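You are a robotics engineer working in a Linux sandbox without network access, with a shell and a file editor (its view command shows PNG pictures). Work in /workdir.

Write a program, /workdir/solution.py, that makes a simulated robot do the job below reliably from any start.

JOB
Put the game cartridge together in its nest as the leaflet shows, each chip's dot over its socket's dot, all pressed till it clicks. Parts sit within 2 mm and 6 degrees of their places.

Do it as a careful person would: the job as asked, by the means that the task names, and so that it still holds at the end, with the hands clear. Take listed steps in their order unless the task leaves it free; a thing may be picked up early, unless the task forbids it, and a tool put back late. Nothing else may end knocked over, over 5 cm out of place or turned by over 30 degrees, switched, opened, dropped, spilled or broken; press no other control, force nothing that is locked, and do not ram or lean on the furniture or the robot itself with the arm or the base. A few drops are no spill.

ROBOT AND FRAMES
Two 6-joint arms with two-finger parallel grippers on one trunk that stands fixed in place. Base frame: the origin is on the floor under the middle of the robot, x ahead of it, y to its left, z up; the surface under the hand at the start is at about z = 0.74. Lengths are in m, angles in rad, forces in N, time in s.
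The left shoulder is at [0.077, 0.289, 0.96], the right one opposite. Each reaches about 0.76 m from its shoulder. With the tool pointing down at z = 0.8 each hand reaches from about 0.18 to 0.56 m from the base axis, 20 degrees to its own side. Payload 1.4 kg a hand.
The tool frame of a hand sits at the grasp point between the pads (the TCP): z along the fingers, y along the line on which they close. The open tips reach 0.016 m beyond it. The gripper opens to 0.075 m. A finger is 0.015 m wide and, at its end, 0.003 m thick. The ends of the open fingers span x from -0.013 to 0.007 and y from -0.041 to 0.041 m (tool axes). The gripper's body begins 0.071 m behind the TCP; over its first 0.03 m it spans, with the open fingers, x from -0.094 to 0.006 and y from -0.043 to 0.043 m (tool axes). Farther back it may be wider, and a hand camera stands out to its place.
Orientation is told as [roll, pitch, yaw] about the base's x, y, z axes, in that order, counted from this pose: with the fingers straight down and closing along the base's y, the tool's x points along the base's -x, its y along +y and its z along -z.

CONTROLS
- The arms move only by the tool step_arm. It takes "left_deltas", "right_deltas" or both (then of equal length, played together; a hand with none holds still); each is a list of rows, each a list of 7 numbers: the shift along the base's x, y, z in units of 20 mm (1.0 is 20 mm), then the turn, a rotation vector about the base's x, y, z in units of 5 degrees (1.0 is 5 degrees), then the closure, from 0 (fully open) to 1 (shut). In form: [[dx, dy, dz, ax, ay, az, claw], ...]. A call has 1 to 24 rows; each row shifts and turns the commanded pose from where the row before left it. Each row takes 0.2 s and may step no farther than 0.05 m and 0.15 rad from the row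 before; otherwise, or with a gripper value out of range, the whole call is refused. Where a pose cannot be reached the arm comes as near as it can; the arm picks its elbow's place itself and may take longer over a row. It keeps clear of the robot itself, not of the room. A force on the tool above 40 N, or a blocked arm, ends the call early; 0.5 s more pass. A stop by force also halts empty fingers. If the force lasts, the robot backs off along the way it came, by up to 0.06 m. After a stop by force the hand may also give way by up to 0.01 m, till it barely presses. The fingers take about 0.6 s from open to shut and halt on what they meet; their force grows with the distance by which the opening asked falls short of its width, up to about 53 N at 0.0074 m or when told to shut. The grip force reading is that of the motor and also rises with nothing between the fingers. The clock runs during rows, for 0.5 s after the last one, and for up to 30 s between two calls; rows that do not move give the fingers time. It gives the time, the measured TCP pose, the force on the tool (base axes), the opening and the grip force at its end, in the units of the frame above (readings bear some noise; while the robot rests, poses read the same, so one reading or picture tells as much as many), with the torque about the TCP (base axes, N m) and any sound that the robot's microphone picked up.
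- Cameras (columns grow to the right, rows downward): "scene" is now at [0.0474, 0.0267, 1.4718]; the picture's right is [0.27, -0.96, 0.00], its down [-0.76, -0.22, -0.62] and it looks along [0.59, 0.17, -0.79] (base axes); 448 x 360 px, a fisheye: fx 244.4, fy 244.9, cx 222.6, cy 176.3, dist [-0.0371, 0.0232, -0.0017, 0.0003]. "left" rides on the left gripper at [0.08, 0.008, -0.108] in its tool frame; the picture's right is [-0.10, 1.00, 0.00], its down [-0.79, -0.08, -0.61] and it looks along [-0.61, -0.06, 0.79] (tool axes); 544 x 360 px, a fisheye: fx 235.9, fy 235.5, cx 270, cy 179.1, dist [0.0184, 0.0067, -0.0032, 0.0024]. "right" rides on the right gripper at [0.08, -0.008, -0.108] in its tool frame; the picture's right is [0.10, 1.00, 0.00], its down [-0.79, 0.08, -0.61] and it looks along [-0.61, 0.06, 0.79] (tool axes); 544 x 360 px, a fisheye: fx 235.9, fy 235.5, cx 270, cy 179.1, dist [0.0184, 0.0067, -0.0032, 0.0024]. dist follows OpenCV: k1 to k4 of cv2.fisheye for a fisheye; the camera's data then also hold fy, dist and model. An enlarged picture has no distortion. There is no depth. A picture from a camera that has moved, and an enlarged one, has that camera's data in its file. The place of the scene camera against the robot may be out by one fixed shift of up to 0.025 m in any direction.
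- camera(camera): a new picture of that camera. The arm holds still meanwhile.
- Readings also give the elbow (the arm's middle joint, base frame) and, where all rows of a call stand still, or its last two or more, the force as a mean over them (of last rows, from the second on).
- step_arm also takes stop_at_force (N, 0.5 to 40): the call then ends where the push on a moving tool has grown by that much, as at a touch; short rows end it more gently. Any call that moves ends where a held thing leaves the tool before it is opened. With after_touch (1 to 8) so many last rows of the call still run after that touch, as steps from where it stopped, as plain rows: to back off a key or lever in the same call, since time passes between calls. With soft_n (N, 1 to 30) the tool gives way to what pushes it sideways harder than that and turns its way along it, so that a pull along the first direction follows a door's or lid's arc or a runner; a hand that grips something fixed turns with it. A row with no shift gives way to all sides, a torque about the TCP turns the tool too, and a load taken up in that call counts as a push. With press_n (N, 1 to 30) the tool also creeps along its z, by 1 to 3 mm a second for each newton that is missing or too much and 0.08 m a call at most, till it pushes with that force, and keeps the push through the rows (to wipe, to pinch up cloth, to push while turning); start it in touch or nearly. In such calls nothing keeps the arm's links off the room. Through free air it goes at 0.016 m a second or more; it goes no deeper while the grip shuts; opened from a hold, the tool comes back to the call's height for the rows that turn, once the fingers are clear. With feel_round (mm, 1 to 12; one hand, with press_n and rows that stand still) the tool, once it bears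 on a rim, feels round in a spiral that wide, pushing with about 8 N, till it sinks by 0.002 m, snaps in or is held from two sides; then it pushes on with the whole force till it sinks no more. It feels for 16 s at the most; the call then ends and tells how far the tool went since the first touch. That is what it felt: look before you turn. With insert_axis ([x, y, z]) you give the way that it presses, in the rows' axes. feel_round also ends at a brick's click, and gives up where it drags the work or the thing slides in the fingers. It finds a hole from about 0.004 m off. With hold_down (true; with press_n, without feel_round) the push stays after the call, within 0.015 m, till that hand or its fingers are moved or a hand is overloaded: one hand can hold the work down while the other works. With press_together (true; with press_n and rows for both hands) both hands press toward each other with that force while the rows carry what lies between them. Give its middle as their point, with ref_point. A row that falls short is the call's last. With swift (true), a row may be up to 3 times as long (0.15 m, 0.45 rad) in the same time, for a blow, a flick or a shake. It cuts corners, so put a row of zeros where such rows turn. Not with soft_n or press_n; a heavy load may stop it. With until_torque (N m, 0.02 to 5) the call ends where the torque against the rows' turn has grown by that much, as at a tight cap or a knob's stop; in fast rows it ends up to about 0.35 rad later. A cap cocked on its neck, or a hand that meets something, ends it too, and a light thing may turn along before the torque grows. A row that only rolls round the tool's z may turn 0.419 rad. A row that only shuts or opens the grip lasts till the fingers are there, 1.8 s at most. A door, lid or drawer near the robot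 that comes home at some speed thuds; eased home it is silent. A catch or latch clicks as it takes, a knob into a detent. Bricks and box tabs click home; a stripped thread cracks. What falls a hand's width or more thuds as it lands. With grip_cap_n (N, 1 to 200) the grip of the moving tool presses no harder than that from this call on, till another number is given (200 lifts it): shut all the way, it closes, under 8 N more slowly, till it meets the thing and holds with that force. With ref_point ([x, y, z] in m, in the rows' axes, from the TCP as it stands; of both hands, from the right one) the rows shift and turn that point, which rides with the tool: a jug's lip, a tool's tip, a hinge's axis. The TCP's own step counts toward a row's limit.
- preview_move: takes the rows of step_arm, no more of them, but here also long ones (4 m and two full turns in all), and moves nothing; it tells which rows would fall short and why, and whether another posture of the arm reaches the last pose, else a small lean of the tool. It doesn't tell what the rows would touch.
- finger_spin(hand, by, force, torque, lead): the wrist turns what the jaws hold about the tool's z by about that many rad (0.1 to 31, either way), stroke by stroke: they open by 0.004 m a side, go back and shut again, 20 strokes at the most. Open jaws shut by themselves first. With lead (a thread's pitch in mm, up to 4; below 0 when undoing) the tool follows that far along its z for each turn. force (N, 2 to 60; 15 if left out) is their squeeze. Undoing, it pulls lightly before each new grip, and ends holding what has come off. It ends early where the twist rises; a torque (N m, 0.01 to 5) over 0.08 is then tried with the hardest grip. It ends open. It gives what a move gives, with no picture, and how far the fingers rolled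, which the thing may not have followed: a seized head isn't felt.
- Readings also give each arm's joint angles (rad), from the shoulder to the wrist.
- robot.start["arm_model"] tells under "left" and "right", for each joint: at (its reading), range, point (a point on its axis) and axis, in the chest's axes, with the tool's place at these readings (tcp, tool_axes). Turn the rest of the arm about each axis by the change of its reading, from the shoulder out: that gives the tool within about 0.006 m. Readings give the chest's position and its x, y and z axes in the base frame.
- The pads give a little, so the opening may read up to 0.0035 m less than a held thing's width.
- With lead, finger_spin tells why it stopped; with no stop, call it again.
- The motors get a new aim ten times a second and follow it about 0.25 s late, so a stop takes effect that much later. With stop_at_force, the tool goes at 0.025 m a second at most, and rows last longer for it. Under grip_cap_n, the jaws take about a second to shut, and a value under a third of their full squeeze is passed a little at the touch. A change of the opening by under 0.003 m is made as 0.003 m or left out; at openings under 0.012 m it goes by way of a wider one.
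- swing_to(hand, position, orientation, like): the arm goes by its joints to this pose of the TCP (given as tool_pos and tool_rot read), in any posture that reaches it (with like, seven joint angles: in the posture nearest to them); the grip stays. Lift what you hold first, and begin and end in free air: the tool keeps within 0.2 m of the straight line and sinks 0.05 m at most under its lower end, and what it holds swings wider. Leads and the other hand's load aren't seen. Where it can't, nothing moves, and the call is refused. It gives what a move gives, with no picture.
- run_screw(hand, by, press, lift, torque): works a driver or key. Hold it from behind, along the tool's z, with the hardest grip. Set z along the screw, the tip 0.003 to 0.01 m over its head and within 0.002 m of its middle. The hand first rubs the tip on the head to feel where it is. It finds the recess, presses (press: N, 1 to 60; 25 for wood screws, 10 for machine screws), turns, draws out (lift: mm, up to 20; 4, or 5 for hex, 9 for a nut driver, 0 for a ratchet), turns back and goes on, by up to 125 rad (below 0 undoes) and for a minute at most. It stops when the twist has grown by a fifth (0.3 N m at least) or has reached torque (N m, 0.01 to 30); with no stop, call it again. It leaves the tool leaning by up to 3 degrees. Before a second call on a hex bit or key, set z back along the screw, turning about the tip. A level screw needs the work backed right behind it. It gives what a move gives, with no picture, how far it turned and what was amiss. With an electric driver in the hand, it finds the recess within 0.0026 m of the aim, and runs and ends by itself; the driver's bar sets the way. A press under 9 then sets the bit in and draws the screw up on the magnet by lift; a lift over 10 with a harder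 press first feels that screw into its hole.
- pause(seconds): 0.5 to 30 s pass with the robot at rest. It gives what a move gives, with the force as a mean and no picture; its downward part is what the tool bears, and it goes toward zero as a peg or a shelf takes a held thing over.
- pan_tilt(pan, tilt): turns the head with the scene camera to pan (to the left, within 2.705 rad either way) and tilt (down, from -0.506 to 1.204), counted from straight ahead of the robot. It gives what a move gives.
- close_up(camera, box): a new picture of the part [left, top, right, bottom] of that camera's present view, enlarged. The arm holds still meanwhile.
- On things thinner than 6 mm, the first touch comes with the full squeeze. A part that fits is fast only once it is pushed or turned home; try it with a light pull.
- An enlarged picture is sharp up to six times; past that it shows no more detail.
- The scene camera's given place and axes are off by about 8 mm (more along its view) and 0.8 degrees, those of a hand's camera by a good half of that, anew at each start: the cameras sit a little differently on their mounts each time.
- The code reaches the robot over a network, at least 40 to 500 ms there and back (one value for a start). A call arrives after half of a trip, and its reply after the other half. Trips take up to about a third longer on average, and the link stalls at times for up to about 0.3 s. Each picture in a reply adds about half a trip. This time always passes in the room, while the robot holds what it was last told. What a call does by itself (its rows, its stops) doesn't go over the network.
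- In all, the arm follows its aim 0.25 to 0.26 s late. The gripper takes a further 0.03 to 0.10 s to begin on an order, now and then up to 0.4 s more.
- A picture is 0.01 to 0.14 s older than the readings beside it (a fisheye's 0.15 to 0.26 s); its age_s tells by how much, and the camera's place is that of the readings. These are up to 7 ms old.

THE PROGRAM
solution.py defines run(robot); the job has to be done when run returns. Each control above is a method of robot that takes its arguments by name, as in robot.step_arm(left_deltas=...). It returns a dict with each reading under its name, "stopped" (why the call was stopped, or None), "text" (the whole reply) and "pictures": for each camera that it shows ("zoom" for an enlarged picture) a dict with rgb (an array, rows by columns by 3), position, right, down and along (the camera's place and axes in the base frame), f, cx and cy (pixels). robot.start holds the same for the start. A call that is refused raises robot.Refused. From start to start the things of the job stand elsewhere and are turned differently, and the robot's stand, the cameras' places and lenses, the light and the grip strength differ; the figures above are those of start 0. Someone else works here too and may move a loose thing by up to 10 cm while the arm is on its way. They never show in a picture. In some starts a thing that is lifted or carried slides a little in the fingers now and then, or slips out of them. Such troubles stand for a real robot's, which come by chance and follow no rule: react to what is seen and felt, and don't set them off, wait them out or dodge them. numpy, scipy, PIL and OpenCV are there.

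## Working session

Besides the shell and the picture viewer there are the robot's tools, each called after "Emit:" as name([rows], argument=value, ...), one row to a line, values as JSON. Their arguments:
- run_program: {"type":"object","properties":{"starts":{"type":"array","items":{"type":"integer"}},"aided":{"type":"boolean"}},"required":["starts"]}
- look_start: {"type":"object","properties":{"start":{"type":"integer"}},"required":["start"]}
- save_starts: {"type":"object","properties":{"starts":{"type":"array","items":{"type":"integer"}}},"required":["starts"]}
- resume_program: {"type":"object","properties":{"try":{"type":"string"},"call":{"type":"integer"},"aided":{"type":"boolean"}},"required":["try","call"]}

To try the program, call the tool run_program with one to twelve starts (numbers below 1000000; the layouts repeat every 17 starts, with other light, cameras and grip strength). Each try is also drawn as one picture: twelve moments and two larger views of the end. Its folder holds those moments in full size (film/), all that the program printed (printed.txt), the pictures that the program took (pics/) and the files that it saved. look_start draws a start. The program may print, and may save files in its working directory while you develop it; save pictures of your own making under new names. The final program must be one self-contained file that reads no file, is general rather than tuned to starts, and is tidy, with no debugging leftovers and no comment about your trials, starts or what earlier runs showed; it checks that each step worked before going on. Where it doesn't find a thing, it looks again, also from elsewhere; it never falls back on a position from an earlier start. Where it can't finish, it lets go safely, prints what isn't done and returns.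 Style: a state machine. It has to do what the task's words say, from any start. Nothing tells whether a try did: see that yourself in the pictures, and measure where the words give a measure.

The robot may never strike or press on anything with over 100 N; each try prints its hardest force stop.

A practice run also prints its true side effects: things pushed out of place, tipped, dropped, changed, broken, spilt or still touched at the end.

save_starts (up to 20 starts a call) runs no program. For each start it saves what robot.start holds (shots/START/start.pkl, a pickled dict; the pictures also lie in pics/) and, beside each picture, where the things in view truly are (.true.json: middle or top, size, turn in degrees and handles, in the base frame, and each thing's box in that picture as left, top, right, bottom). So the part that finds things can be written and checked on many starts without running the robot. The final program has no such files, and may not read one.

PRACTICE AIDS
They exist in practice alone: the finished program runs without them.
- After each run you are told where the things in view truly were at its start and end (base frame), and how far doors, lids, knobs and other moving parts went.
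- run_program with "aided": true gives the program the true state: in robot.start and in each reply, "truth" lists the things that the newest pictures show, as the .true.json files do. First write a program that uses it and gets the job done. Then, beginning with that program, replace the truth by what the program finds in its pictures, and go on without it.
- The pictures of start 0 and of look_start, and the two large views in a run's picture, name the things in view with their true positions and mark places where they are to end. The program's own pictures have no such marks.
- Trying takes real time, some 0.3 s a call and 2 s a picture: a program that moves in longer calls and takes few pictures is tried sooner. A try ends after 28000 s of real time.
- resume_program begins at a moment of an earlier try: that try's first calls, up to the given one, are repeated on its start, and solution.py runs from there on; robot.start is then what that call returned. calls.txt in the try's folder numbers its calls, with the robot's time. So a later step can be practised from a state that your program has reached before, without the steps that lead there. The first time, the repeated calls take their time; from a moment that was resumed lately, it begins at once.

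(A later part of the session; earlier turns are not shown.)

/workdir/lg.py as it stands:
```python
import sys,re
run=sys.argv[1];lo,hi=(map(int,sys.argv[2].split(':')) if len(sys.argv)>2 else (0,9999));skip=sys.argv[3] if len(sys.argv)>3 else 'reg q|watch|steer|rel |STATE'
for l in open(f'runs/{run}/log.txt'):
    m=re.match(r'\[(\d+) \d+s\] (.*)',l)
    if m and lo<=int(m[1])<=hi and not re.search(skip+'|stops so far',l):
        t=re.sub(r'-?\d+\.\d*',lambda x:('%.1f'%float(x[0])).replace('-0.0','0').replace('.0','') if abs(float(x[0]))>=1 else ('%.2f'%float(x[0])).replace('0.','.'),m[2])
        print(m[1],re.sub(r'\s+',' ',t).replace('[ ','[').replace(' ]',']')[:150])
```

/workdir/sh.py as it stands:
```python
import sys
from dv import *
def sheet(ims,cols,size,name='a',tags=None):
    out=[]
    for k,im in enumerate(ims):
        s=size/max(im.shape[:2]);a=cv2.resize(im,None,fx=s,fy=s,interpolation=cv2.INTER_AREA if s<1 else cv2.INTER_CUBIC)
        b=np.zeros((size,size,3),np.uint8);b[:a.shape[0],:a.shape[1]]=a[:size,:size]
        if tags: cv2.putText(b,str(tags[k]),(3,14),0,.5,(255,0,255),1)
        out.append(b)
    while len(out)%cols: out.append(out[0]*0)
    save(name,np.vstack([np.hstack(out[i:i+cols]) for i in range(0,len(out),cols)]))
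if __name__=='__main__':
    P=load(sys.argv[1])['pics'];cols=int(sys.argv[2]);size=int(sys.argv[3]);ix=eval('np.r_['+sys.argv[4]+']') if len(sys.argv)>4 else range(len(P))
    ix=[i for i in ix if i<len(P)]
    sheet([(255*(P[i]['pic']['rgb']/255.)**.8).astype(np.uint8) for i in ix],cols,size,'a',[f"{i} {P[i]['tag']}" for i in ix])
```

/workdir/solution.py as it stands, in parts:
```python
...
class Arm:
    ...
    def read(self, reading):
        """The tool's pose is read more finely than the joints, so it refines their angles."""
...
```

Emit:
run_program(starts=[11,6,10,12,14,15,16,4])

```text
start 11: the program ran to its end; ended at 894 s after 675 calls; force stops 0; side effects: none; picture: runs/022_start11/film.png
truly, at the start (base frame, m): cartridge board middle [0.495, 0.15, 0.763], turned 90.0 degrees; game chip middle [0.51, -0.115, 0.762], turned -90.0 degrees; save chip middle [0.44, -0.115, 0.762], turned 90.0 degrees; lock chip middle [0.37, -0.115, 0.762], turned 0.0 degrees; coin cell middle [0.475, -0.18, 0.759], turned -90.0 degrees; tin shield middle [0.405, -0.18, 0.759], turned -90.0 degrees; cartridge front shell middle [0.387, 0.0, 0.754], turned -90.0 degrees; teal job tray middle [0.425, 0.01, 0.767], turned -90.0 degrees; cartridge back shell middle [0.46, 0.01, 0.76], turned -90.0 degrees; leaflet middle [0.68, 0.01, 0.873], turned -90.0 degrees
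truly, at the end (base frame, m): cartridge board middle [0.46, 0.011, 0.763], turned -90.0 degrees; game chip middle [0.473, 0.019, 0.766], turned -90.0 degrees; save chip middle [0.446, 0.024, 0.766], turned -90.0 degrees; lock chip middle [0.447, -0.001, 0.766], turned -90.0 degrees; coin cell middle [0.473, -0.017, 0.764], turned -14.0 degrees; tin shield middle [0.446, -0.02, 0.764], turned 90.0 degrees; cartridge front shell middle [0.459, 0.01, 0.768], turned -90.0 degrees; white parts box inner wall middle [0.372, -0.7, 0.741], turned to 0.0 degrees (shut 90.0, open 0.0); white parts box wall top middle [0.372, -0.725, 0.741], turned to -0.0 degrees (shut 90.0, open 0.0); white parts box right front ear middle [0.263, -0.749, 0.741], turned to -0.0 degrees (shut 90.0, open 0.0); teal job tray middle [0.425, 0.01, 0.767], turned -90.0 degrees; cartridge back shell middle [0.459, 0.01, 0.76], turned -90.0 degrees; white parts box front wall middle [0.372, -0.751, 0.741], turned to -0.0 degrees (shut 90.0, open 0.0)
truly, parts that move: white parts box inner wall turns from 90 (shut) to 0 (open) degrees: 0 at the start, 0 to 0 on the way, 0 at the end; white parts box wall top turns from 90 (shut) to 0 (open) degrees: -0 at the start, -0 to -0 on the way, -0 at the end; white parts box right front ear turns from 90 (shut) to 0 (open) degrees: -0 at the start, -0 to -0 on the way, -0 at the end; white parts box front wall turns from 90 (shut) to 0 (open) degrees: -0 at the start, -0 to -0 on the way, -0 at the end
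The cartridge is together.

start 6: the program ran to its end; ended at 568 s after 386 calls; force stops 0; side effects: none; picture: runs/022_start6/film.png
truly, at the start (base frame, m): cartridge board middle [0.445, 0.2, 0.763], turned 90.0 degrees; game chip middle [0.46, -0.065, 0.762], turned -90.0 degrees; save chip middle [0.39, -0.065, 0.762], turned 90.0 degrees; lock chip middle [0.32, -0.065, 0.762], turned 0.0 degrees; coin cell middle [0.425, -0.13, 0.759], turned -90.0 degrees; tin shield middle [0.355, -0.13, 0.759], turned -90.0 degrees; cartridge front shell middle [0.42, 0.293, 0.753], turned 178.0 degrees; cartridge back shell middle [0.41, 0.06, 0.76], turned -90.0 degrees; teal job tray middle [0.375, 0.06, 0.767], turned -90.0 degrees; white parts box inner wall middle [0.322, -0.65, 0.741], turned to 0.0 degrees (shut 90.0, open 0.0); white parts box wall top middle [0.322, -0.675, 0.741], turned to -0.0 degrees (shut 90.0, open 0.0); white parts box front wall middle [0.322, -0.701, 0.741], turned to -0.0 degrees (shut 90.0, open 0.0); white parts box right front ear middle [0.213, -0.698, 0.741], turned to -0.0 degrees (shut 90.0, open 0.0); white parts box left front ear middle [0.431, -0.698, 0.741], turned to -0.0 degrees (shut 90.0, open 0.0); leaflet middle [0.63, 0.06, 0.873], turned -90.0 degrees; white parts box middle [0.322, -0.8, 0.741], turned -180.0 degrees
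truly, at the end (base frame, m): cartridge board middle [0.409, 0.06, 0.763], turned -90.0 degrees; game chip middle [0.423, 0.068, 0.766], turned -90.0 degrees; save chip middle [0.396, 0.073, 0.766], turned -91.0 degrees; lock chip middle [0.396, 0.048, 0.766], turned -90.0 degrees; coin cell middle [0.422, 0.032, 0.764], turned -16.0 degrees; tin shield middle [0.395, 0.029, 0.764], turned -90.0 degrees; cartridge front shell middle [0.41, 0.06, 0.768], turned -90.0 degrees; white parts box inner wall middle [0.322, -0.65, 0.741], turned to 0.0 degrees (shut 90.0, open 0.0); white parts box wall top middle [0.322, -0.675, 0.741], turned to -0.0 degrees (shut 90.0, open 0.0); white parts box front wall middle [0.322, -0.701, 0.741], turned to -0.0 degrees (shut 90.0, open 0.0); white parts box right front ear middle [0.213, -0.698, 0.741], turned to -0.0 degrees (shut 90.0, open 0.0); white parts box left front ear middle [0.431, -0.698, 0.741], turned to -0.0 degrees (shut 90.0, open 0.0); teal job tray middle [0.375, 0.06, 0.767], turned -90.0 degrees; cartridge back shell middle [0.41, 0.06, 0.76], turned -90.0 degrees
truly, parts that move: white parts box inner wall turns from 90 (shut) to 0 (open) degrees: 0 at the start, 0 to 0 on the way, 0 at the end; white parts box wall top turns from 90 (shut) to 0 (open) degrees: -0 at the start, -0 to -0 on the way, -0 at the end; white parts box front wall turns from 90 (shut) to 0 (open) degrees: -0 at the start, -0 to -0 on the way, -0 at the end; white parts box right front ear turns from 90 (shut) to 0 (open) degrees: -0 at the start, -0 to -0 on the way, -0 at the end; white parts box left front ear turns from 90 (shut) to 0 (open) degrees: -0 at the start, -0 to -0 on the way, -0 at the end; white parts box right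 side turns from 90 (shut) to 0 (open) degrees: 0 at the start, 0 to 0 on the way, 0 at the end
The cartridge is together.

start 10: the program ran to its end; ended at 452 s after 391 calls; force stops 0; side effects: none; picture: runs/022_start10/film.png
truly, at the start (base frame, m): cartridge board middle [0.445, 0.25, 0.763], turned 90.0 degrees; game chip middle [0.46, -0.015, 0.762], turned -90.0 degrees; save chip middle [0.39, -0.015, 0.762], turned 90.0 degrees; lock chip middle [0.32, -0.015, 0.762], turned 0.0 degrees; coin cell middle [0.425, -0.08, 0.759], turned -90.0 degrees; tin shield middle [0.355, -0.08, 0.759], turned -90.0 degrees; cartridge front shell middle [0.309, 0.304, 0.754], turned -36.0 degrees; white parts box inner wall middle [0.322, -0.6, 0.741], turned to 0.0 degrees (shut 90.0, open 0.0); white parts box wall top middle [0.322, -0.625, 0.741], turned to -0.0 degrees (shut 90.0, open 0.0); teal job tray middle [0.375, 0.11, 0.767], turned -90.0 degrees; cartridge back shell middle [0.41, 0.11, 0.76], turned -90.0 degrees; white parts box front wall middle [0.322, -0.651, 0.741], turned to -0.0 degrees (shut 90.0, open 0.0); white parts box right front ear middle [0.213, -0.648, 0.741], turned to -0.0 degrees (shut 90.0, open 0.0); white parts box left front ear middle [0.431, -0.648, 0.741], turned to -0.0 degrees (shut 90.0, open 0.0); leaflet middle [0.63, 0.11, 0.873], turned -90.0 degrees; white parts box middle [0.322, -0.75, 0.741], turned -180.0 degrees
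truly, at the end (base frame, m): cartridge board middle [0.409, 0.11, 0.763], turned -90.0 degrees; game chip middle [0.423, 0.118, 0.766], turned -90.0 degrees; save chip middle [0.396, 0.123, 0.766], turned -90.0 degrees; lock chip middle [0.396, 0.099, 0.766], turned -91.0 degrees; coin cell middle [0.422, 0.082, 0.764], turned 115.0 degrees; tin shield middle [0.395, 0.08, 0.764], turned -91.0 degrees; cartridge front shell middle [0.409, 0.111, 0.768], turned -90.0 degrees; white parts box inner wall middle [0.322, -0.6, 0.741], turned to 0.0 degrees (shut 90.0, open 0.0); white parts box wall top middle [0.322, -0.625, 0.741], turned to -0.0 degrees (shut 90.0, open 0.0); white parts box front wall middle [0.322, -0.651, 0.741], turned to -0.0 degrees (shut 90.0, open 0.0); white parts box right front ear middle [0.213, -0.648, 0.741], turned to -0.0 degrees (shut 90.0, open 0.0); white parts box left front ear middle [0.431, -0.648, 0.741], turned to -0.0 degrees (shut 90.0, open 0.0); teal job tray middle [0.375, 0.11, 0.767], turned -90.0 degrees; cartridge back shell middle [0.409, 0.111, 0.76], turned -90.0 degrees; white parts box middle [0.322, -0.75, 0.741], turned -180.0 degrees; white parts box right side middle [0.213, -0.75, 0.741], turned to 0.0 degrees (shut 90.0, open 0.0)
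truly, parts that move: white parts box inner wall turns from 90 (shut) to 0 (open) degrees: 0 at the start, 0 to 0 on the way, 0 at the end; white parts box wall top turns from 90 (shut) to 0 (open) degrees: -0 at the start, -0 to -0 on the way, -0 at the end; white parts box front wall turns from 90 (shut) to 0 (open) degrees: -0 at the start, -0 to -0 on the way, -0 at the end; white parts box right front ear turns from 90 (shut) to 0 (open) degrees: -0 at the start, -0 to -0 on the way, -0 at the end; white parts box left front ear turns from 90 (shut) to 0 (open) degrees: -0 at the start, -0 to -0 on the way, -0 at the end; white parts box right side turns from 90 (shut) to 0 (open) degrees: 0 at the start, 0 to 0 on the way, 0 at the end
The cartridge is together.

start 12: the program ran to its end; ended at 516 s after 371 calls; force stops 0; side effects: none; picture: runs/022_start12/film.png
truly, at the start (base frame, m): cartridge board middle [0.395, 0.1, 0.763], turned 90.0 degrees; game chip middle [0.41, -0.165, 0.762], turned -90.0 degrees; save chip middle [0.34, -0.165, 0.762], turned 90.0 degrees; lock chip middle [0.27, -0.165, 0.762], turned 0.0 degrees; coin cell middle [0.375, -0.23, 0.759], turned -90.0 degrees; tin shield middle [0.305, -0.23, 0.759], turned -90.0 degrees; cartridge front shell middle [0.233, 0.071, 0.754], turned -148.0 degrees; teal job tray middle [0.325, -0.04, 0.767], turned -90.0 degrees; cartridge back shell middle [0.36, -0.04, 0.76], turned -90.0 degrees; leaflet middle [0.58, -0.04, 0.873], turned -90.0 degrees
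truly, at the end (base frame, m): cartridge board middle [0.36, -0.04, 0.763], turned -90.0 degrees; game chip middle [0.373, -0.032, 0.766], turned -90.0 degrees; save chip middle [0.346, -0.027, 0.766], turned -91.0 degrees; lock chip middle [0.347, -0.052, 0.766], turned -88.0 degrees; coin cell middle [0.373, -0.068, 0.764], turned -107.0 degrees; tin shield middle [0.346, -0.071, 0.764], turned -90.0 degrees; cartridge front shell middle [0.359, -0.04, 0.768], turned -90.0 degrees; white parts box inner wall middle [0.272, -0.75, 0.741], turned to 0.0 degrees (shut 90.0, open 0.0); cartridge back shell middle [0.359, -0.04, 0.76], turned -90.0 degrees; teal job tray middle [0.325, -0.04, 0.767], turned -90.0 degrees; white parts box wall top middle [0.272, -0.775, 0.741], turned to -0.0 degrees (shut 90.0, open 0.0)
truly, parts that move: white parts box inner wall turns from 90 (shut) to 0 (open) degrees: 0 at the start, 0 to 0 on the way, 0 at the end; white parts box wall top turns from 90 (shut) to 0 (open) degrees: -0 at the start, -0 to -0 on the way, -0 at the end; white parts box front wall turns from 90 (shut) to 0 (open) degrees: -0 at the start, -0 to -0 on the way, -0 at the end
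The cartridge is together.

start 14: the program ran to its end; ended at 695 s after 529 calls; force stops 0; side effects: none; picture: runs/022_start14/film.png
truly, at the start (base frame, m): cartridge board middle [0.545, 0.2, 0.763], turned 90.0 degrees; game chip middle [0.56, -0.065, 0.762], turned -90.0 degrees; save chip middle [0.49, -0.065, 0.762], turned 90.0 degrees; lock chip middle [0.42, -0.065, 0.762], turned 0.0 degrees; tin shield middle [0.455, -0.13, 0.759], turned -90.0 degrees; cartridge front shell middle [0.352, -0.05, 0.754], turned -73.0 degrees; teal job tray middle [0.475, 0.06, 0.767], turned -90.0 degrees; cartridge back shell middle [0.51, 0.06, 0.76], turned -90.0 degrees; white parts box right front ear middle [0.313, -0.698, 0.741], turned to -0.0 degrees (shut 90.0, open 0.0); white parts box inner wall middle [0.422, -0.65, 0.741], turned to 0.0 degrees (shut 90.0, open 0.0); white parts box wall top middle [0.422, -0.675, 0.741], turned to -0.0 degrees (shut 90.0, open 0.0); white parts box front wall middle [0.422, -0.701, 0.741], turned to -0.0 degrees (shut 90.0, open 0.0); leaflet middle [0.73, 0.06, 0.873], turned -90.0 degrees; white parts box right side middle [0.313, -0.8, 0.741], turned to 0.0 degrees (shut 90.0, open 0.0)
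truly, at the end (base frame, m): cartridge board middle [0.51, 0.06, 0.763], turned -90.0 degrees; lock chip middle [0.497, 0.049, 0.766], turned -89.0 degrees; tin shield middle [0.496, 0.03, 0.764], turned -91.0 degrees; cartridge front shell middle [0.51, 0.06, 0.768], turned -90.0 degrees; white parts box inner wall middle [0.422, -0.65, 0.741], turned to 0.0 degrees (shut 90.0, open 0.0); white parts box right front ear middle [0.313, -0.698, 0.741], turned to -0.0 degrees (shut 90.0, open 0.0); white parts box wall top middle [0.422, -0.675, 0.741], turned to -0.0 degrees (shut 90.0, open 0.0); white parts box front wall middle [0.422, -0.701, 0.741], turned to -0.0 degrees (shut 90.0, open 0.0); teal job tray middle [0.475, 0.06, 0.767], turned -90.0 degrees
truly, parts that move: white parts box right front ear turns from 90 (shut) to 0 (open) degrees: -0 at the start, -0 to -0 on the way, -0 at the end; white parts box inner wall turns from 90 (shut) to 0 (open) degrees: 0 at the start, 0 to 0 on the way, 0 at the end; white parts box wall top turns from 90 (shut) to 0 (open) degrees: -0 at the start, -0 to -0 on the way, -0 at the end; white parts box front wall turns from 90 (shut) to 0 (open) degrees: -0 at the start, -0 to -0 on the way, -0 at the end; white parts box right side turns from 90 (shut) to 0 (open) degrees: 0 at the start, 0 to 0 on the way, 0 at the end; white parts box left front ear turns from 90 (shut) to 0 (open) degrees: -0 at the start, -0 to -0 on the way, -0 at the end
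The cartridge is together.

start 15: the program ran to its end; ended at 508 s after 488 calls; force stops 0; side effects: none; picture: runs/022_start15/film.png
truly, at the start (base frame, m): cartridge board middle [0.445, 0.2, 0.763], turned 90.0 degrees; game chip middle [0.46, -0.065, 0.762], turned -90.0 degrees; save chip middle [0.39, -0.065, 0.762], turned 90.0 degrees; lock chip middle [0.32, -0.065, 0.762], turned 0.0 degrees; coin cell middle [0.425, -0.13, 0.759], turned -90.0 degrees; tin shield middle [0.355, -0.13, 0.759], turned -90.0 degrees; cartridge front shell middle [0.415, 0.293, 0.753], turned 175.0 degrees; white parts box inner wall middle [0.322, -0.65, 0.741], turned to 0.0 degrees (shut 90.0, open 0.0); white parts box wall top middle [0.322, -0.675, 0.741], turned to -0.0 degrees (shut 90.0, open 0.0); white parts box front wall middle [0.322, -0.701, 0.741], turned to -0.0 degrees (shut 90.0, open 0.0); white parts box right front ear middle [0.213, -0.699, 0.741], turned to -0.0 degrees (shut 90.0, open 0.0); white parts box left front ear middle [0.431, -0.699, 0.741], turned to -0.0 degrees (shut 90.0, open 0.0); white parts box middle [0.322, -0.8, 0.741], turned -180.0 degrees; white parts box right side middle [0.213, -0.8, 0.741], turned to 0.0 degrees (shut 90.0, open 0.0)
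truly, at the end (base frame, m): cartridge board middle [0.412, 0.06, 0.763], turned -90.0 degrees; game chip middle [0.425, 0.068, 0.766], turned -90.0 degrees; save chip middle [0.398, 0.073, 0.766], turned -90.0 degrees; lock chip middle [0.398, 0.049, 0.766], turned -91.0 degrees; coin cell middle [0.424, 0.032, 0.764], turned -105.0 degrees; tin shield middle [0.397, 0.03, 0.764], turned -90.0 degrees; cartridge front shell middle [0.411, 0.06, 0.768], turned -90.0 degrees; white parts box inner wall middle [0.322, -0.65, 0.741], turned to 0.0 degrees (shut 90.0, open 0.0); white parts box wall top middle [0.322, -0.675, 0.741], turned to -0.0 degrees (shut 90.0, open 0.0); white parts box right front ear middle [0.213, -0.699, 0.741], turned to -0.0 degrees (shut 90.0, open 0.0); white parts box front wall middle [0.322, -0.701, 0.741], turned to -0.0 degrees (shut 90.0, open 0.0); white parts box left front ear middle [0.431, -0.699, 0.741], turned to -0.0 degrees (shut 90.0, open 0.0); teal job tray middle [0.376, 0.061, 0.767], turned -90.0 degrees; cartridge back shell middle [0.411, 0.06, 0.76], turned -90.0 degrees
truly, parts that move: white parts box inner wall turns from 90 (shut) to 0 (open) degrees: 0 at the start, 0 to 0 on the way, 0 at the end; white parts box wall top turns from 90 (shut) to 0 (open) degrees: -0 at the start, -0 to -0 on the way, -0 at the end; white parts box front wall turns from 90 (shut) to 0 (open) degrees: -0 at the start, -0 to -0 on the way, -0 at the end; white parts box right front ear turns from 90 (shut) to 0 (open) degrees: -0 at the start, -0 to -0 on the way, -0 at the end; white parts box left front ear turns from 90 (shut) to 0 (open) degrees: -0 at the start, -0 to -0 on the way, -0 at the end; white parts box right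 side turns from 90 (shut) to 0 (open) degrees: 0 at the start, 0 to 0 on the way, 0 at the end
The cartridge is together.

start 16: the program ran to its end; ended at 609 s after 480 calls; force stops 0; side effects: none; picture: runs/022_start16/film.png
truly, at the start (base frame, m): cartridge board middle [0.495, 0.15, 0.763], turned 90.0 degrees; game chip middle [0.51, -0.115, 0.762], turned -90.0 degrees; save chip middle [0.44, -0.115, 0.762], turned 90.0 degrees; lock chip middle [0.37, -0.115, 0.762], turned 0.0 degrees; coin cell middle [0.475, -0.18, 0.759], turned -90.0 degrees; tin shield middle [0.405, -0.18, 0.759], turned -90.0 degrees; cartridge front shell middle [0.327, -0.014, 0.754], turned -81.0 degrees; white parts box inner wall middle [0.372, -0.7, 0.741], turned to 0.0 degrees (shut 90.0, open 0.0); white parts box right front ear middle [0.263, -0.748, 0.741], turned to -0.0 degrees (shut 90.0, open 0.0); teal job tray middle [0.425, 0.01, 0.767], turned -90.0 degrees; white parts box wall top middle [0.372, -0.725, 0.741], turned to -0.0 degrees (shut 90.0, open 0.0); cartridge back shell middle [0.46, 0.01, 0.76], turned -90.0 degrees; white parts box front wall middle [0.372, -0.751, 0.741], turned to -0.0 degrees (shut 90.0, open 0.0); white parts box left front ear middle [0.481, -0.748, 0.741], turned to -0.0 degrees (shut 90.0, open 0.0); white parts box right side middle [0.263, -0.85, 0.741], turned to 0.0 degrees (shut 90.0, open 0.0); white parts box middle [0.372, -0.85, 0.741], turned -180.0 degrees
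truly, at the end (base frame, m): cartridge board middle [0.46, 0.01, 0.763], turned -90.0 degrees; save chip middle [0.447, 0.023, 0.766], turned -90.0 degrees; lock chip middle [0.447, -0.002, 0.766], turned -92.0 degrees; coin cell middle [0.473, -0.018, 0.764], turned -15.0 degrees; tin shield middle [0.446, -0.021, 0.764], turned -90.0 degrees; cartridge front shell middle [0.46, 0.01, 0.768], turned -90.0 degrees; white parts box inner wall middle [0.372, -0.7, 0.741], turned to 0.0 degrees (shut 90.0, open 0.0); white parts box wall top middle [0.372, -0.725, 0.741], turned to -0.0 degrees (shut 90.0, open 0.0); white parts box right front ear middle [0.263, -0.748, 0.741], turned to -0.0 degrees (shut 90.0, open 0.0); white parts box front wall middle [0.372, -0.751, 0.741], turned to -0.0 degrees (shut 90.0, open 0.0)
truly, parts that move: white parts box inner wall turns from 90 (shut) to 0 (open) degrees: 0 at the start, 0 to 0 on the way, 0 at the end; white parts box right front ear turns from 90 (shut) to 0 (open) degrees: -0 at the start, -0 to -0 on the way, -0 at the end; white parts box wall top turns from 90 (shut) to 0 (open) degrees: -0 at the start, -0 to -0 on the way, -0 at the end; white parts box front wall turns from 90 (shut) to 0 (open) degrees: -0 at the start, -0 to -0 on the way, -0 at the end; white parts box left front ear turns from 90 (shut) to 0 (open) degrees: -0 at the start, -0 to -0 on the way, -0 at the end; white parts box right side turns from 90 (shut) to 0 (open) degrees: 0 at the start, 0 to 0 on the way, 0 at the end
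The cartridge is together.

start 4: the program ran to its end; ended at 577 s after 548 calls; force stops 0; side effects: none; picture: runs/022_start4/film.png
truly, at the start (base frame, m): cartridge board middle [0.545, 0.05, 0.763], turned 90.0 degrees; game chip middle [0.56, -0.215, 0.762], turned -90.0 degrees; save chip middle [0.49, -0.215, 0.762], turned 90.0 degrees; lock chip middle [0.42, -0.215, 0.762], turned 0.0 degrees; coin cell middle [0.525, -0.28, 0.759], turned -90.0 degrees; tin shield middle [0.455, -0.28, 0.759], turned -90.0 degrees; cartridge front shell middle [0.381, 0.026, 0.754], turned 138.0 degrees; teal job tray middle [0.475, -0.09, 0.767], turned -90.0 degrees; cartridge back shell middle [0.51, -0.09, 0.76], turned -90.0 degrees; leaflet middle [0.73, -0.09, 0.873], turned -90.0 degrees
truly, at the end (base frame, m): cartridge board middle [0.509, -0.09, 0.763], turned -90.0 degrees; game chip middle [0.523, -0.082, 0.766], turned -90.0 degrees; save chip middle [0.496, -0.077, 0.766], turned -90.0 degrees; lock chip middle [0.496, -0.102, 0.766], turned -90.0 degrees; coin cell middle [0.522, -0.118, 0.764], turned -11.0 degrees; tin shield middle [0.495, -0.121, 0.764], turned -90.0 degrees; cartridge front shell middle [0.51, -0.09, 0.768], turned -90.0 degrees; teal job tray middle [0.475, -0.09, 0.767], turned -90.0 degrees; cartridge back shell middle [0.51, -0.09, 0.76], turned -90.0 degrees
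The cartridge is together.
```

```bash
cd /workdir; cp solution.py sol022.py; cat > sm.py <<'EOF'
import sys,glob,re,pickle,numpy as np
for d in sorted(glob.glob(f'runs/{sys.argv[1]}*'),key=lambda d:(d[:8],int(d.split('start')[1]))):
    L=open(d+'/log.txt').read().splitlines();part='';ev=[];bores=[]
    for l in L:
        m=re.match(r'\[(\d+) \d+s\] (.*)',l)
        if not m: continue
        t=m[2]
        if t.startswith('STATE'): part=' '.join(t.split()[2:3])
        if t.startswith('TROUBLE'): ev.append(f'{m[1]} {part}: {t[8:48]}')
        if t.startswith('STOPPED'): ev.append(f'{m[1]} STOP {t[30:75]}')
        if t.startswith('TEXT') and 'snap' not in t: ev.append(f'{m[1]} {t[5:150]}')
        if t.startswith('bore'): bores.append(t.split()[1])
    print(d[5:],'snaps',sum(l.count('snap') for l in L if 'heard' in l),'press',','.join(bores),'landings',sum('landed' in l for l in L),'relays',sum('STATE set_down' in l for l in L))
    for e in ev: print('     ',e)
EOF
python3 sm.py 022; python3 sm.py 019 | grep snaps
```

```text
022_start4 snaps 6 press 32,22,22,16,16,22,27 landings 7 relays 1
      95 STOP t hand): the held thing left the tool; the co
      95 board: the arm did not get there
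      143 game: the fingers did not take it well
      480 front: it slid in the fingers
      501 front: it is not in its seat
022_start6 snaps 6 press 22,22,22,16,22,27 landings 7 relays 1
022_start10 snaps 6 press 22,22,22,22,22,27 landings 10 relays 0
022_start11 snaps 6 press 22,22,16,16,16,27 landings 11 relays 0
      37 board: the fingers did not take it well
      285 lock: the fingers did not take it well
      328 lock: it is not where it was
      337 lock: it is not where it was
      375 lock: the fingers did not take it well
022_start12 snaps 6 press 22,22,16,22,22,27 landings 7 relays 0
022_start14 snaps 6 press 16,22,16,16,22,22 landings 7 relays 2
      121 save: the fingers did not take it well
      235 lock: the fingers did not take it well
      267 lock: the fingers did not take it well
      384 tin: the fingers did not take it well
      407 tin: the arm did not get there
022_start15 snaps 6 press 22,22,22,22,22,22 landings 7 relays 1
      423 front: the fingers do not get round it
022_start16 snaps 6 press 22,22,16,16,22,22 landings 7 relays 0
      172 lock: it is not where it was
      214 lock: the fingers did not take it well
      229 lock: the fingers did not take it well
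      353 tin: the fingers did not take it well
      373 tin: the fingers did not take it well
      430 front: the fingers did not take it well
019_start3 snaps 6 press 22,22,16,22,22,27 landings 7 relays 0
019_start5 snaps 6 press 22,22,16,16,16,22 landings 7 relays 2
019_start7 snaps 6 press 22,27,22,22,22,32 landings 7 relays 0
019_start9 snaps 6 press 22,22,22,22,16,22 landings 10 relays 2
019_start11 snaps 3 press 22,22,16 landings 4 relays 2
019_start13 snaps 6 press 22,22,22,22,22,27 landings 7 relays 1
```

```bash
cd /workdir && for s in 4 11 14 16; do echo == $s; python3 - <<EOF
import re,subprocess
L=subprocess.run("python3 lg.py 022_start$s 0:999 'reg q|watch|rel |STATE'",shell=True,capture_output=True,text=True).stdout.splitlines()
for i,l in enumerate(L):
    if 'take it well' in l or 'not where it was' in l:
        r=[x for x in L[:i] if 'route' in x][-1]
        print(r[:60]);print('\n'.join('   '+x for x in L[i-4:i+1]));print('   ',[x for x in L[i:] if 'seek' in x][0])
EOF
done
```

```text
== 4
117 route right 40.4 .05 10 True [13.8 7.8 14.1] -.30
   137 steer [2.3 .52 3 .06 -.12 .43] .20 4.5
   140 steer [.48 .20 -.66 .04 .06 .44] 1 1
   141 closed 39.4 [-.48 -.20 .66 -.04 -.06 -.44] [3.6 1.1 2.8 .07 -.69 .14]
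   142 grasp .98 [1.5 -.06 2 .04 -.54 -.10] [2.7 .61 2.3 .04 -.39 -.30]
   143 TROUBLE the fingers did not take it well
    147 seek 12 .86 [52.8 -124.4 10.2 .01 .00]
== 11
16 route left 51 90.1 -.00 True [.00 .00 11.5] -90
   31 steer [.38 -.17 -1.2 -.37 .04 -.44] .51 .53
   33 steer [1.5 .06 -2.5 -.62 -.20 -.14] 1.6 4.6
   35 steer [-.14 -1.5 -.32 -3.9 .96 -1.2] 1.8 1.9
   36 closed 46.8 [.14 1.5 .32 3.9 -.96 1.2] [.95 .54 .46 .18 -.17 .39]
   37 TROUBLE the fingers did not take it well
    41 seek 12 .80 [34.5 138.6 12.1 180 .03]
253 route left 20.1 .03 10 True [-13.4 -11.7 14.1] -89.7
   282 steer [-.31 .46 -.79 .47 -.32 .87] .78 1.2
   283 closed 19.2 [.31 -.46 .79 -.47 .32 -.87] [.12 .40 .08 -.08 .01 -.41]
   284 SLID? .45 [.43, .43, .38, .38] 1
   284 grasp .45 [-.22 .07 .80 -.04 .33 -.28] [.52 -.32 .21 -.52 .02 -.94]
   285 TROUBLE the fingers did not take it well
    289 seek 12 .86 [-90 -125.3 10.2 -179.8 .00]
289 route left 20.1 .17 5 True [-13.4 -11.7 14.1] -89.7
   317 steer [1.6 -2.4 11.6 -.50 -.62 .70] .11 4.3
   319 steer [5.3 -6.1 -3.3 -.49 -.59 .25] .36 5
   322 steer [-2.3 3.8 4.3 1.4 .89 .03] .32 3.2
   325 steer [-.17 .47 -5.1 .90 .79 -.25] .36 1.8
   328 TROUBLE it is not where it was
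    333 seek 12 .78 [-87 -117.2 10.2 179.9 .00]
333 route left 20.1 -.05 25 True [-13.4 -11.7 14.1] -89.7
   328 TROUBLE it is not where it was
   333 tilted .78 .79 5.8 [-85.1 -116.1 5.2]
   333 seek 12 .78 [-87 -117.2 10.2 179.9 .00]
   333 route left 20.1 -.05 25 True [-13.4 -11.7 14.1] -89.7
   337 TROUBLE it is not where it was
    342 seek 12 .84 [-87.1 -116.9 10.2 -179.4 .00]
342 route left 20.1 .58 10 True [-13.4 -11.7 14.1] -89.7
   372 steer [.22 -.14 -.03 -.36 .69 .14] .33 .35
   373 closed 19.2 [-.22 .14 .03 .36 -.69 -.14] [.24 -.39 2.4 -.05 .04 .11]
   374 SLID? .59 [.62, .62, .62, .62] 1
   374 grasp .59 [.20 -.09 1.9 -.16 -.54 .22] [.02 -.81 .75 .34 -.12 -.34]
   375 TROUBLE the fingers did not take it well
    379 seek 12 .85 [-86.7 -118.2 10.2 -179.4 .00]
== 14
109 route right 15.8 90.2 -.00 False [-75 -70 .00] 60
   116 steer [-.98 .46 -1.6 -.16 .24 -.42] .51 .89
   118 steer [-.34 .20 .19 -.18 .26 .18] .37 .40
   119 closed 15.3 [.34 -.20 -.19 .18 -.26 -.18] [-.75 .16 -2.4 -.10 .22 -.22]
   120 grasp .88 [-.06 -.94 -2.3 -.19 -.01 .03] [-.25 .80 -1.1 .27 .01 -.39]
   121 TROUBLE the fingers did not take it well
    125 seek 12 .87 [-20.4 -124.9 10.2 -179.9 .00]
216 route left 20.1 -.13 10 True [-12.7 -11.4 14.1] -89.8
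   232 steer [.93 -1.1 .19 -.19 -.63 -.33] .35 .98
   233 closed 19.2 [-.93 1.1 -.19 .19 .63 .33] [.03 -.50 .19 .00 -.06 -.00]
   234 SLID? .43 [.43, .43, .35, .35] 1
   234 grasp .43 [-1.3 .18 -.18 .02 .56 -.06] [.30 .70 .17 .18 .09 .40]
   235 TROUBLE the fingers did not take it well
    239 seek 12 .86 [-89.9 -124.1 10.2 -179.7 .00]
239 route left 20.1 .33 10 True [-12.7 -11.4 14.1] -89.8
   264 steer [.23 .06 -1 -.74 1.2 -.20] 1.6 1.6
   265 closed 19.2 [-.23 -.06 1 .74 -1.2 .20] [.97 -.43 .07 -.06 -.23 -.19]
   266 SLID? .42 [.37, .37, .42, .44] 1
   266 grasp .42 [-.66 .28 1 .07 -1.4 -.04] [1.2 -.94 .15 .58 .08 .05]
   267 TROUBLE the fingers did not take it well
    271 seek 12 .88 [-89.8 -124.7 10.2 -179.5 .00]
375 route right 18.1 90.6 20 True [-13.5 -30.4 13.1] 90.1
   381 steer [-.55 .01 .10 -.19 .18 .24] .31 .42
   382 closed 17.2 [.55 -.01 -.10 .19 -.18 -.24] [-.60 -.76 -1.5 -.17 .01 -.05]
   383 SLID? .57 [1, 1, 1, 1] 1
   383 grasp 1 [-.09 .24 9 25.8 -.07 3.5] [-.00 -2.6 -9.3 -25.9 -.18 -3.8]
   384 TROUBLE the fingers did not take it well
    388 seek 12 .98 [-55 -190.5 8 .60 .00]
== 16
159 route left 20.1 -.13 15 True [-13.3 -11.7 14.1] -89.9
   164 steer [.67 -2.4 3.2 -.45 -.08 -.35] .31 2
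   166 steer [-.62 .92 .36 .17 .03 .50] .20 .72
   168 steer [-.19 -.28 1.3 .04 .11 .09] .60 1.9
   170 steer [-1 1.2 -2.1 .29 .20 -.27] .42 3.1
   172 TROUBLE it is not where it was
    176 seek 12 .85 [-90 -124.9 10.2 -179.8 .00]
176 route left 20.1 .24 15 True [-13.3 -11.7 14.1] -89.9
   211 steer [1 -1.2 .95 -.04 -.52 -.33] 1.2 1.7
   212 closed 19.5 [-1 1.2 -.95 .04 .52 .33] [-.76 1.9 .18 .38 .30 .09]
   213 SLID? .17 [.57, .57, .57, .57] 1
   213 grasp .57 [-1.7 -.04 -3.2 -.07 2.3 2.6] [-.42 2.9 2.4 .49 -1.4 -2.2]
   214 TROUBLE the fingers did not take it well
    218 seek 12 .87 [-90.8 -122.7 10.2 -179.2 .00]
218 route left 20.1 .84 10 True [-13.3 -11.7 14.1] -89.9
   226 steer [-.47 .40 -.69 -.84 1.1 -.39] 1.1 1.2
   227 closed 19.2 [.47 -.40 .69 .84 -1.1 .39] [.32 .20 .01 .00 -.06 .00]
   228 SLID? .45 [.49, .49, .43, .45] 1
   228 grasp .45 [.31 -.00 .68 .13 -1.1 -.05] [.43 -.19 .06 .71 .04 .45]
   229 TROUBLE the fingers did not take it well
    233 seek 12 .87 [-90.8 -123.1 10.2 -179 .00]
333 route right 18.1 90 10 True [-14.2 -30.9 13.1] 90.3
   350 steer [-.98 -.67 .50 1.1 .65 .00] .96 1.1
   351 closed 17.7 [.98 .67 -.50 -1.1 -.65 -.00] [.55 .42 .16 .00 -.23 .07]
   352 SLID? .00 [] 1
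   352 grasp .00 [.01 .88 -.44 -1.1 -.00 -.02] [1.9 -.03 .01 -.00 -.89 -.01]
   353 TROUBLE the fingers did not take it well
    357 seek 12 1 [-53.1 -188 1.4 -1 4.7]
357 route right 18.1 -91.1 10 True [-14.2 -30.9 13.1] 90.3
   370 steer [-.32 -.34 .24 .09 .12 .39] .40 .47
   371 closed 17.5 [.32 .34 -.24 -.09 -.12 -.39] [-.12 .46 -.14 .28 .00 .02]
   372 SLID? .05 [.40, .25, .25, .25] 1
   372 grasp .40 [.03 .91 -9.4 1.4 -.03 .13] [.02 .26 8.8 -1.2 -.10 -.47]
   373 TROUBLE the fingers did not take it well
    377 seek 12 .99 [-52.9 -189.8 8 -2.3 .00]
419 route left 58 -80.6 5 True [-.01 -.41 13.8] -90
   425 steer [1 .41 -.72 .17 -.08 .20] .33 .78
   427 steer [.15 -.46 .48 -.15 -.07 -.04] .49 .49
   428 closed 57.5 [-.15 .46 -.48 .15 .07 .04] [-.41 .79 -1.6 .28 .05 -.06]
   429 grasp .99 [-.25 1.4 -2.3 .49 .18 -.00] [-.08 -.14 .13 -.05 -.08 .04]
   430 TROUBLE the fingers did not take it well
    434 seek 12 .99 [-132.8 -24.2 -.07 9.4 .03]
```

```bash
cd /workdir && cat replay.py; python3 replay.py 022_start16 172,213,228,352,357,372 3 400; cp v/a.png v/b.png; python3 replay.py 022_start14 234,266,383,406 4 300
```

```text
"python3 replay.py RUN [first:last:step calls to draw] [cols size]"
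import sys,pickle,glob,cv2,numpy as np,importlib.util
from t1 import draw
from sh import sheet
run=sys.argv[1];rec=pickle.load(open(f'runs/{run}/rec.pkl','rb'))
spec=importlib.util.spec_from_file_location('sol','solution.py');S=importlib.util.module_from_spec(spec);spec.loader.exec_module(S)
want=set(eval('np.r_['+sys.argv[2]+']').tolist()) if len(sys.argv)>2 else set();ims={}
FILES=sorted(glob.glob(f'runs/{run}/pics/*_zoom.png'),key=lambda f:int(f.split('/')[-1].split('_')[0]))
class End(BaseException):pass
class Rep:
    replay=True;start=rec['start'];Refused=RuntimeError;k=0
    def __getattr__(s,m):
        def call(**kw):
            if s.k>=len(rec['log']) or (want and s.k>max(want)): raise End
            mm,_,r=rec['log'][s.k];s.k+=1
            if mm!=m: print('diverged',s.k,m,mm);raise End
            r=dict(r);r['pictures']={c:{**p,'rgb':cv2.imread(FILES.pop(0))[...,::-1].copy()} for c,p in r['pictures'].items()}
            return r
        return call
def hook(b,v):
    if S.STATE['n'] in want:
        e=b.landmarks(v);sets=[e.points[v.clear(v.project(e.points))]]+[b.edges_of(v,p.shape,p.pose).points for p in b.parts if p.pose is not None and not p.measured]
        ims[S.STATE['n']]=draw(v,sets if 'raw' not in sys.argv else [])
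S.STATE['draw']=hook
import io,contextlib
try:
    with contextlib.redirect_stdout(sys.stdout if "loud" in sys.argv else io.StringIO()): S.run(Rep())
except End:pass
if ims: sheet(list(ims.values()),int(sys.argv[3]) if len(sys.argv)>3 else 4,int(sys.argv[4]) if len(sys.argv)>4 else 480,'a',list(ims))
```

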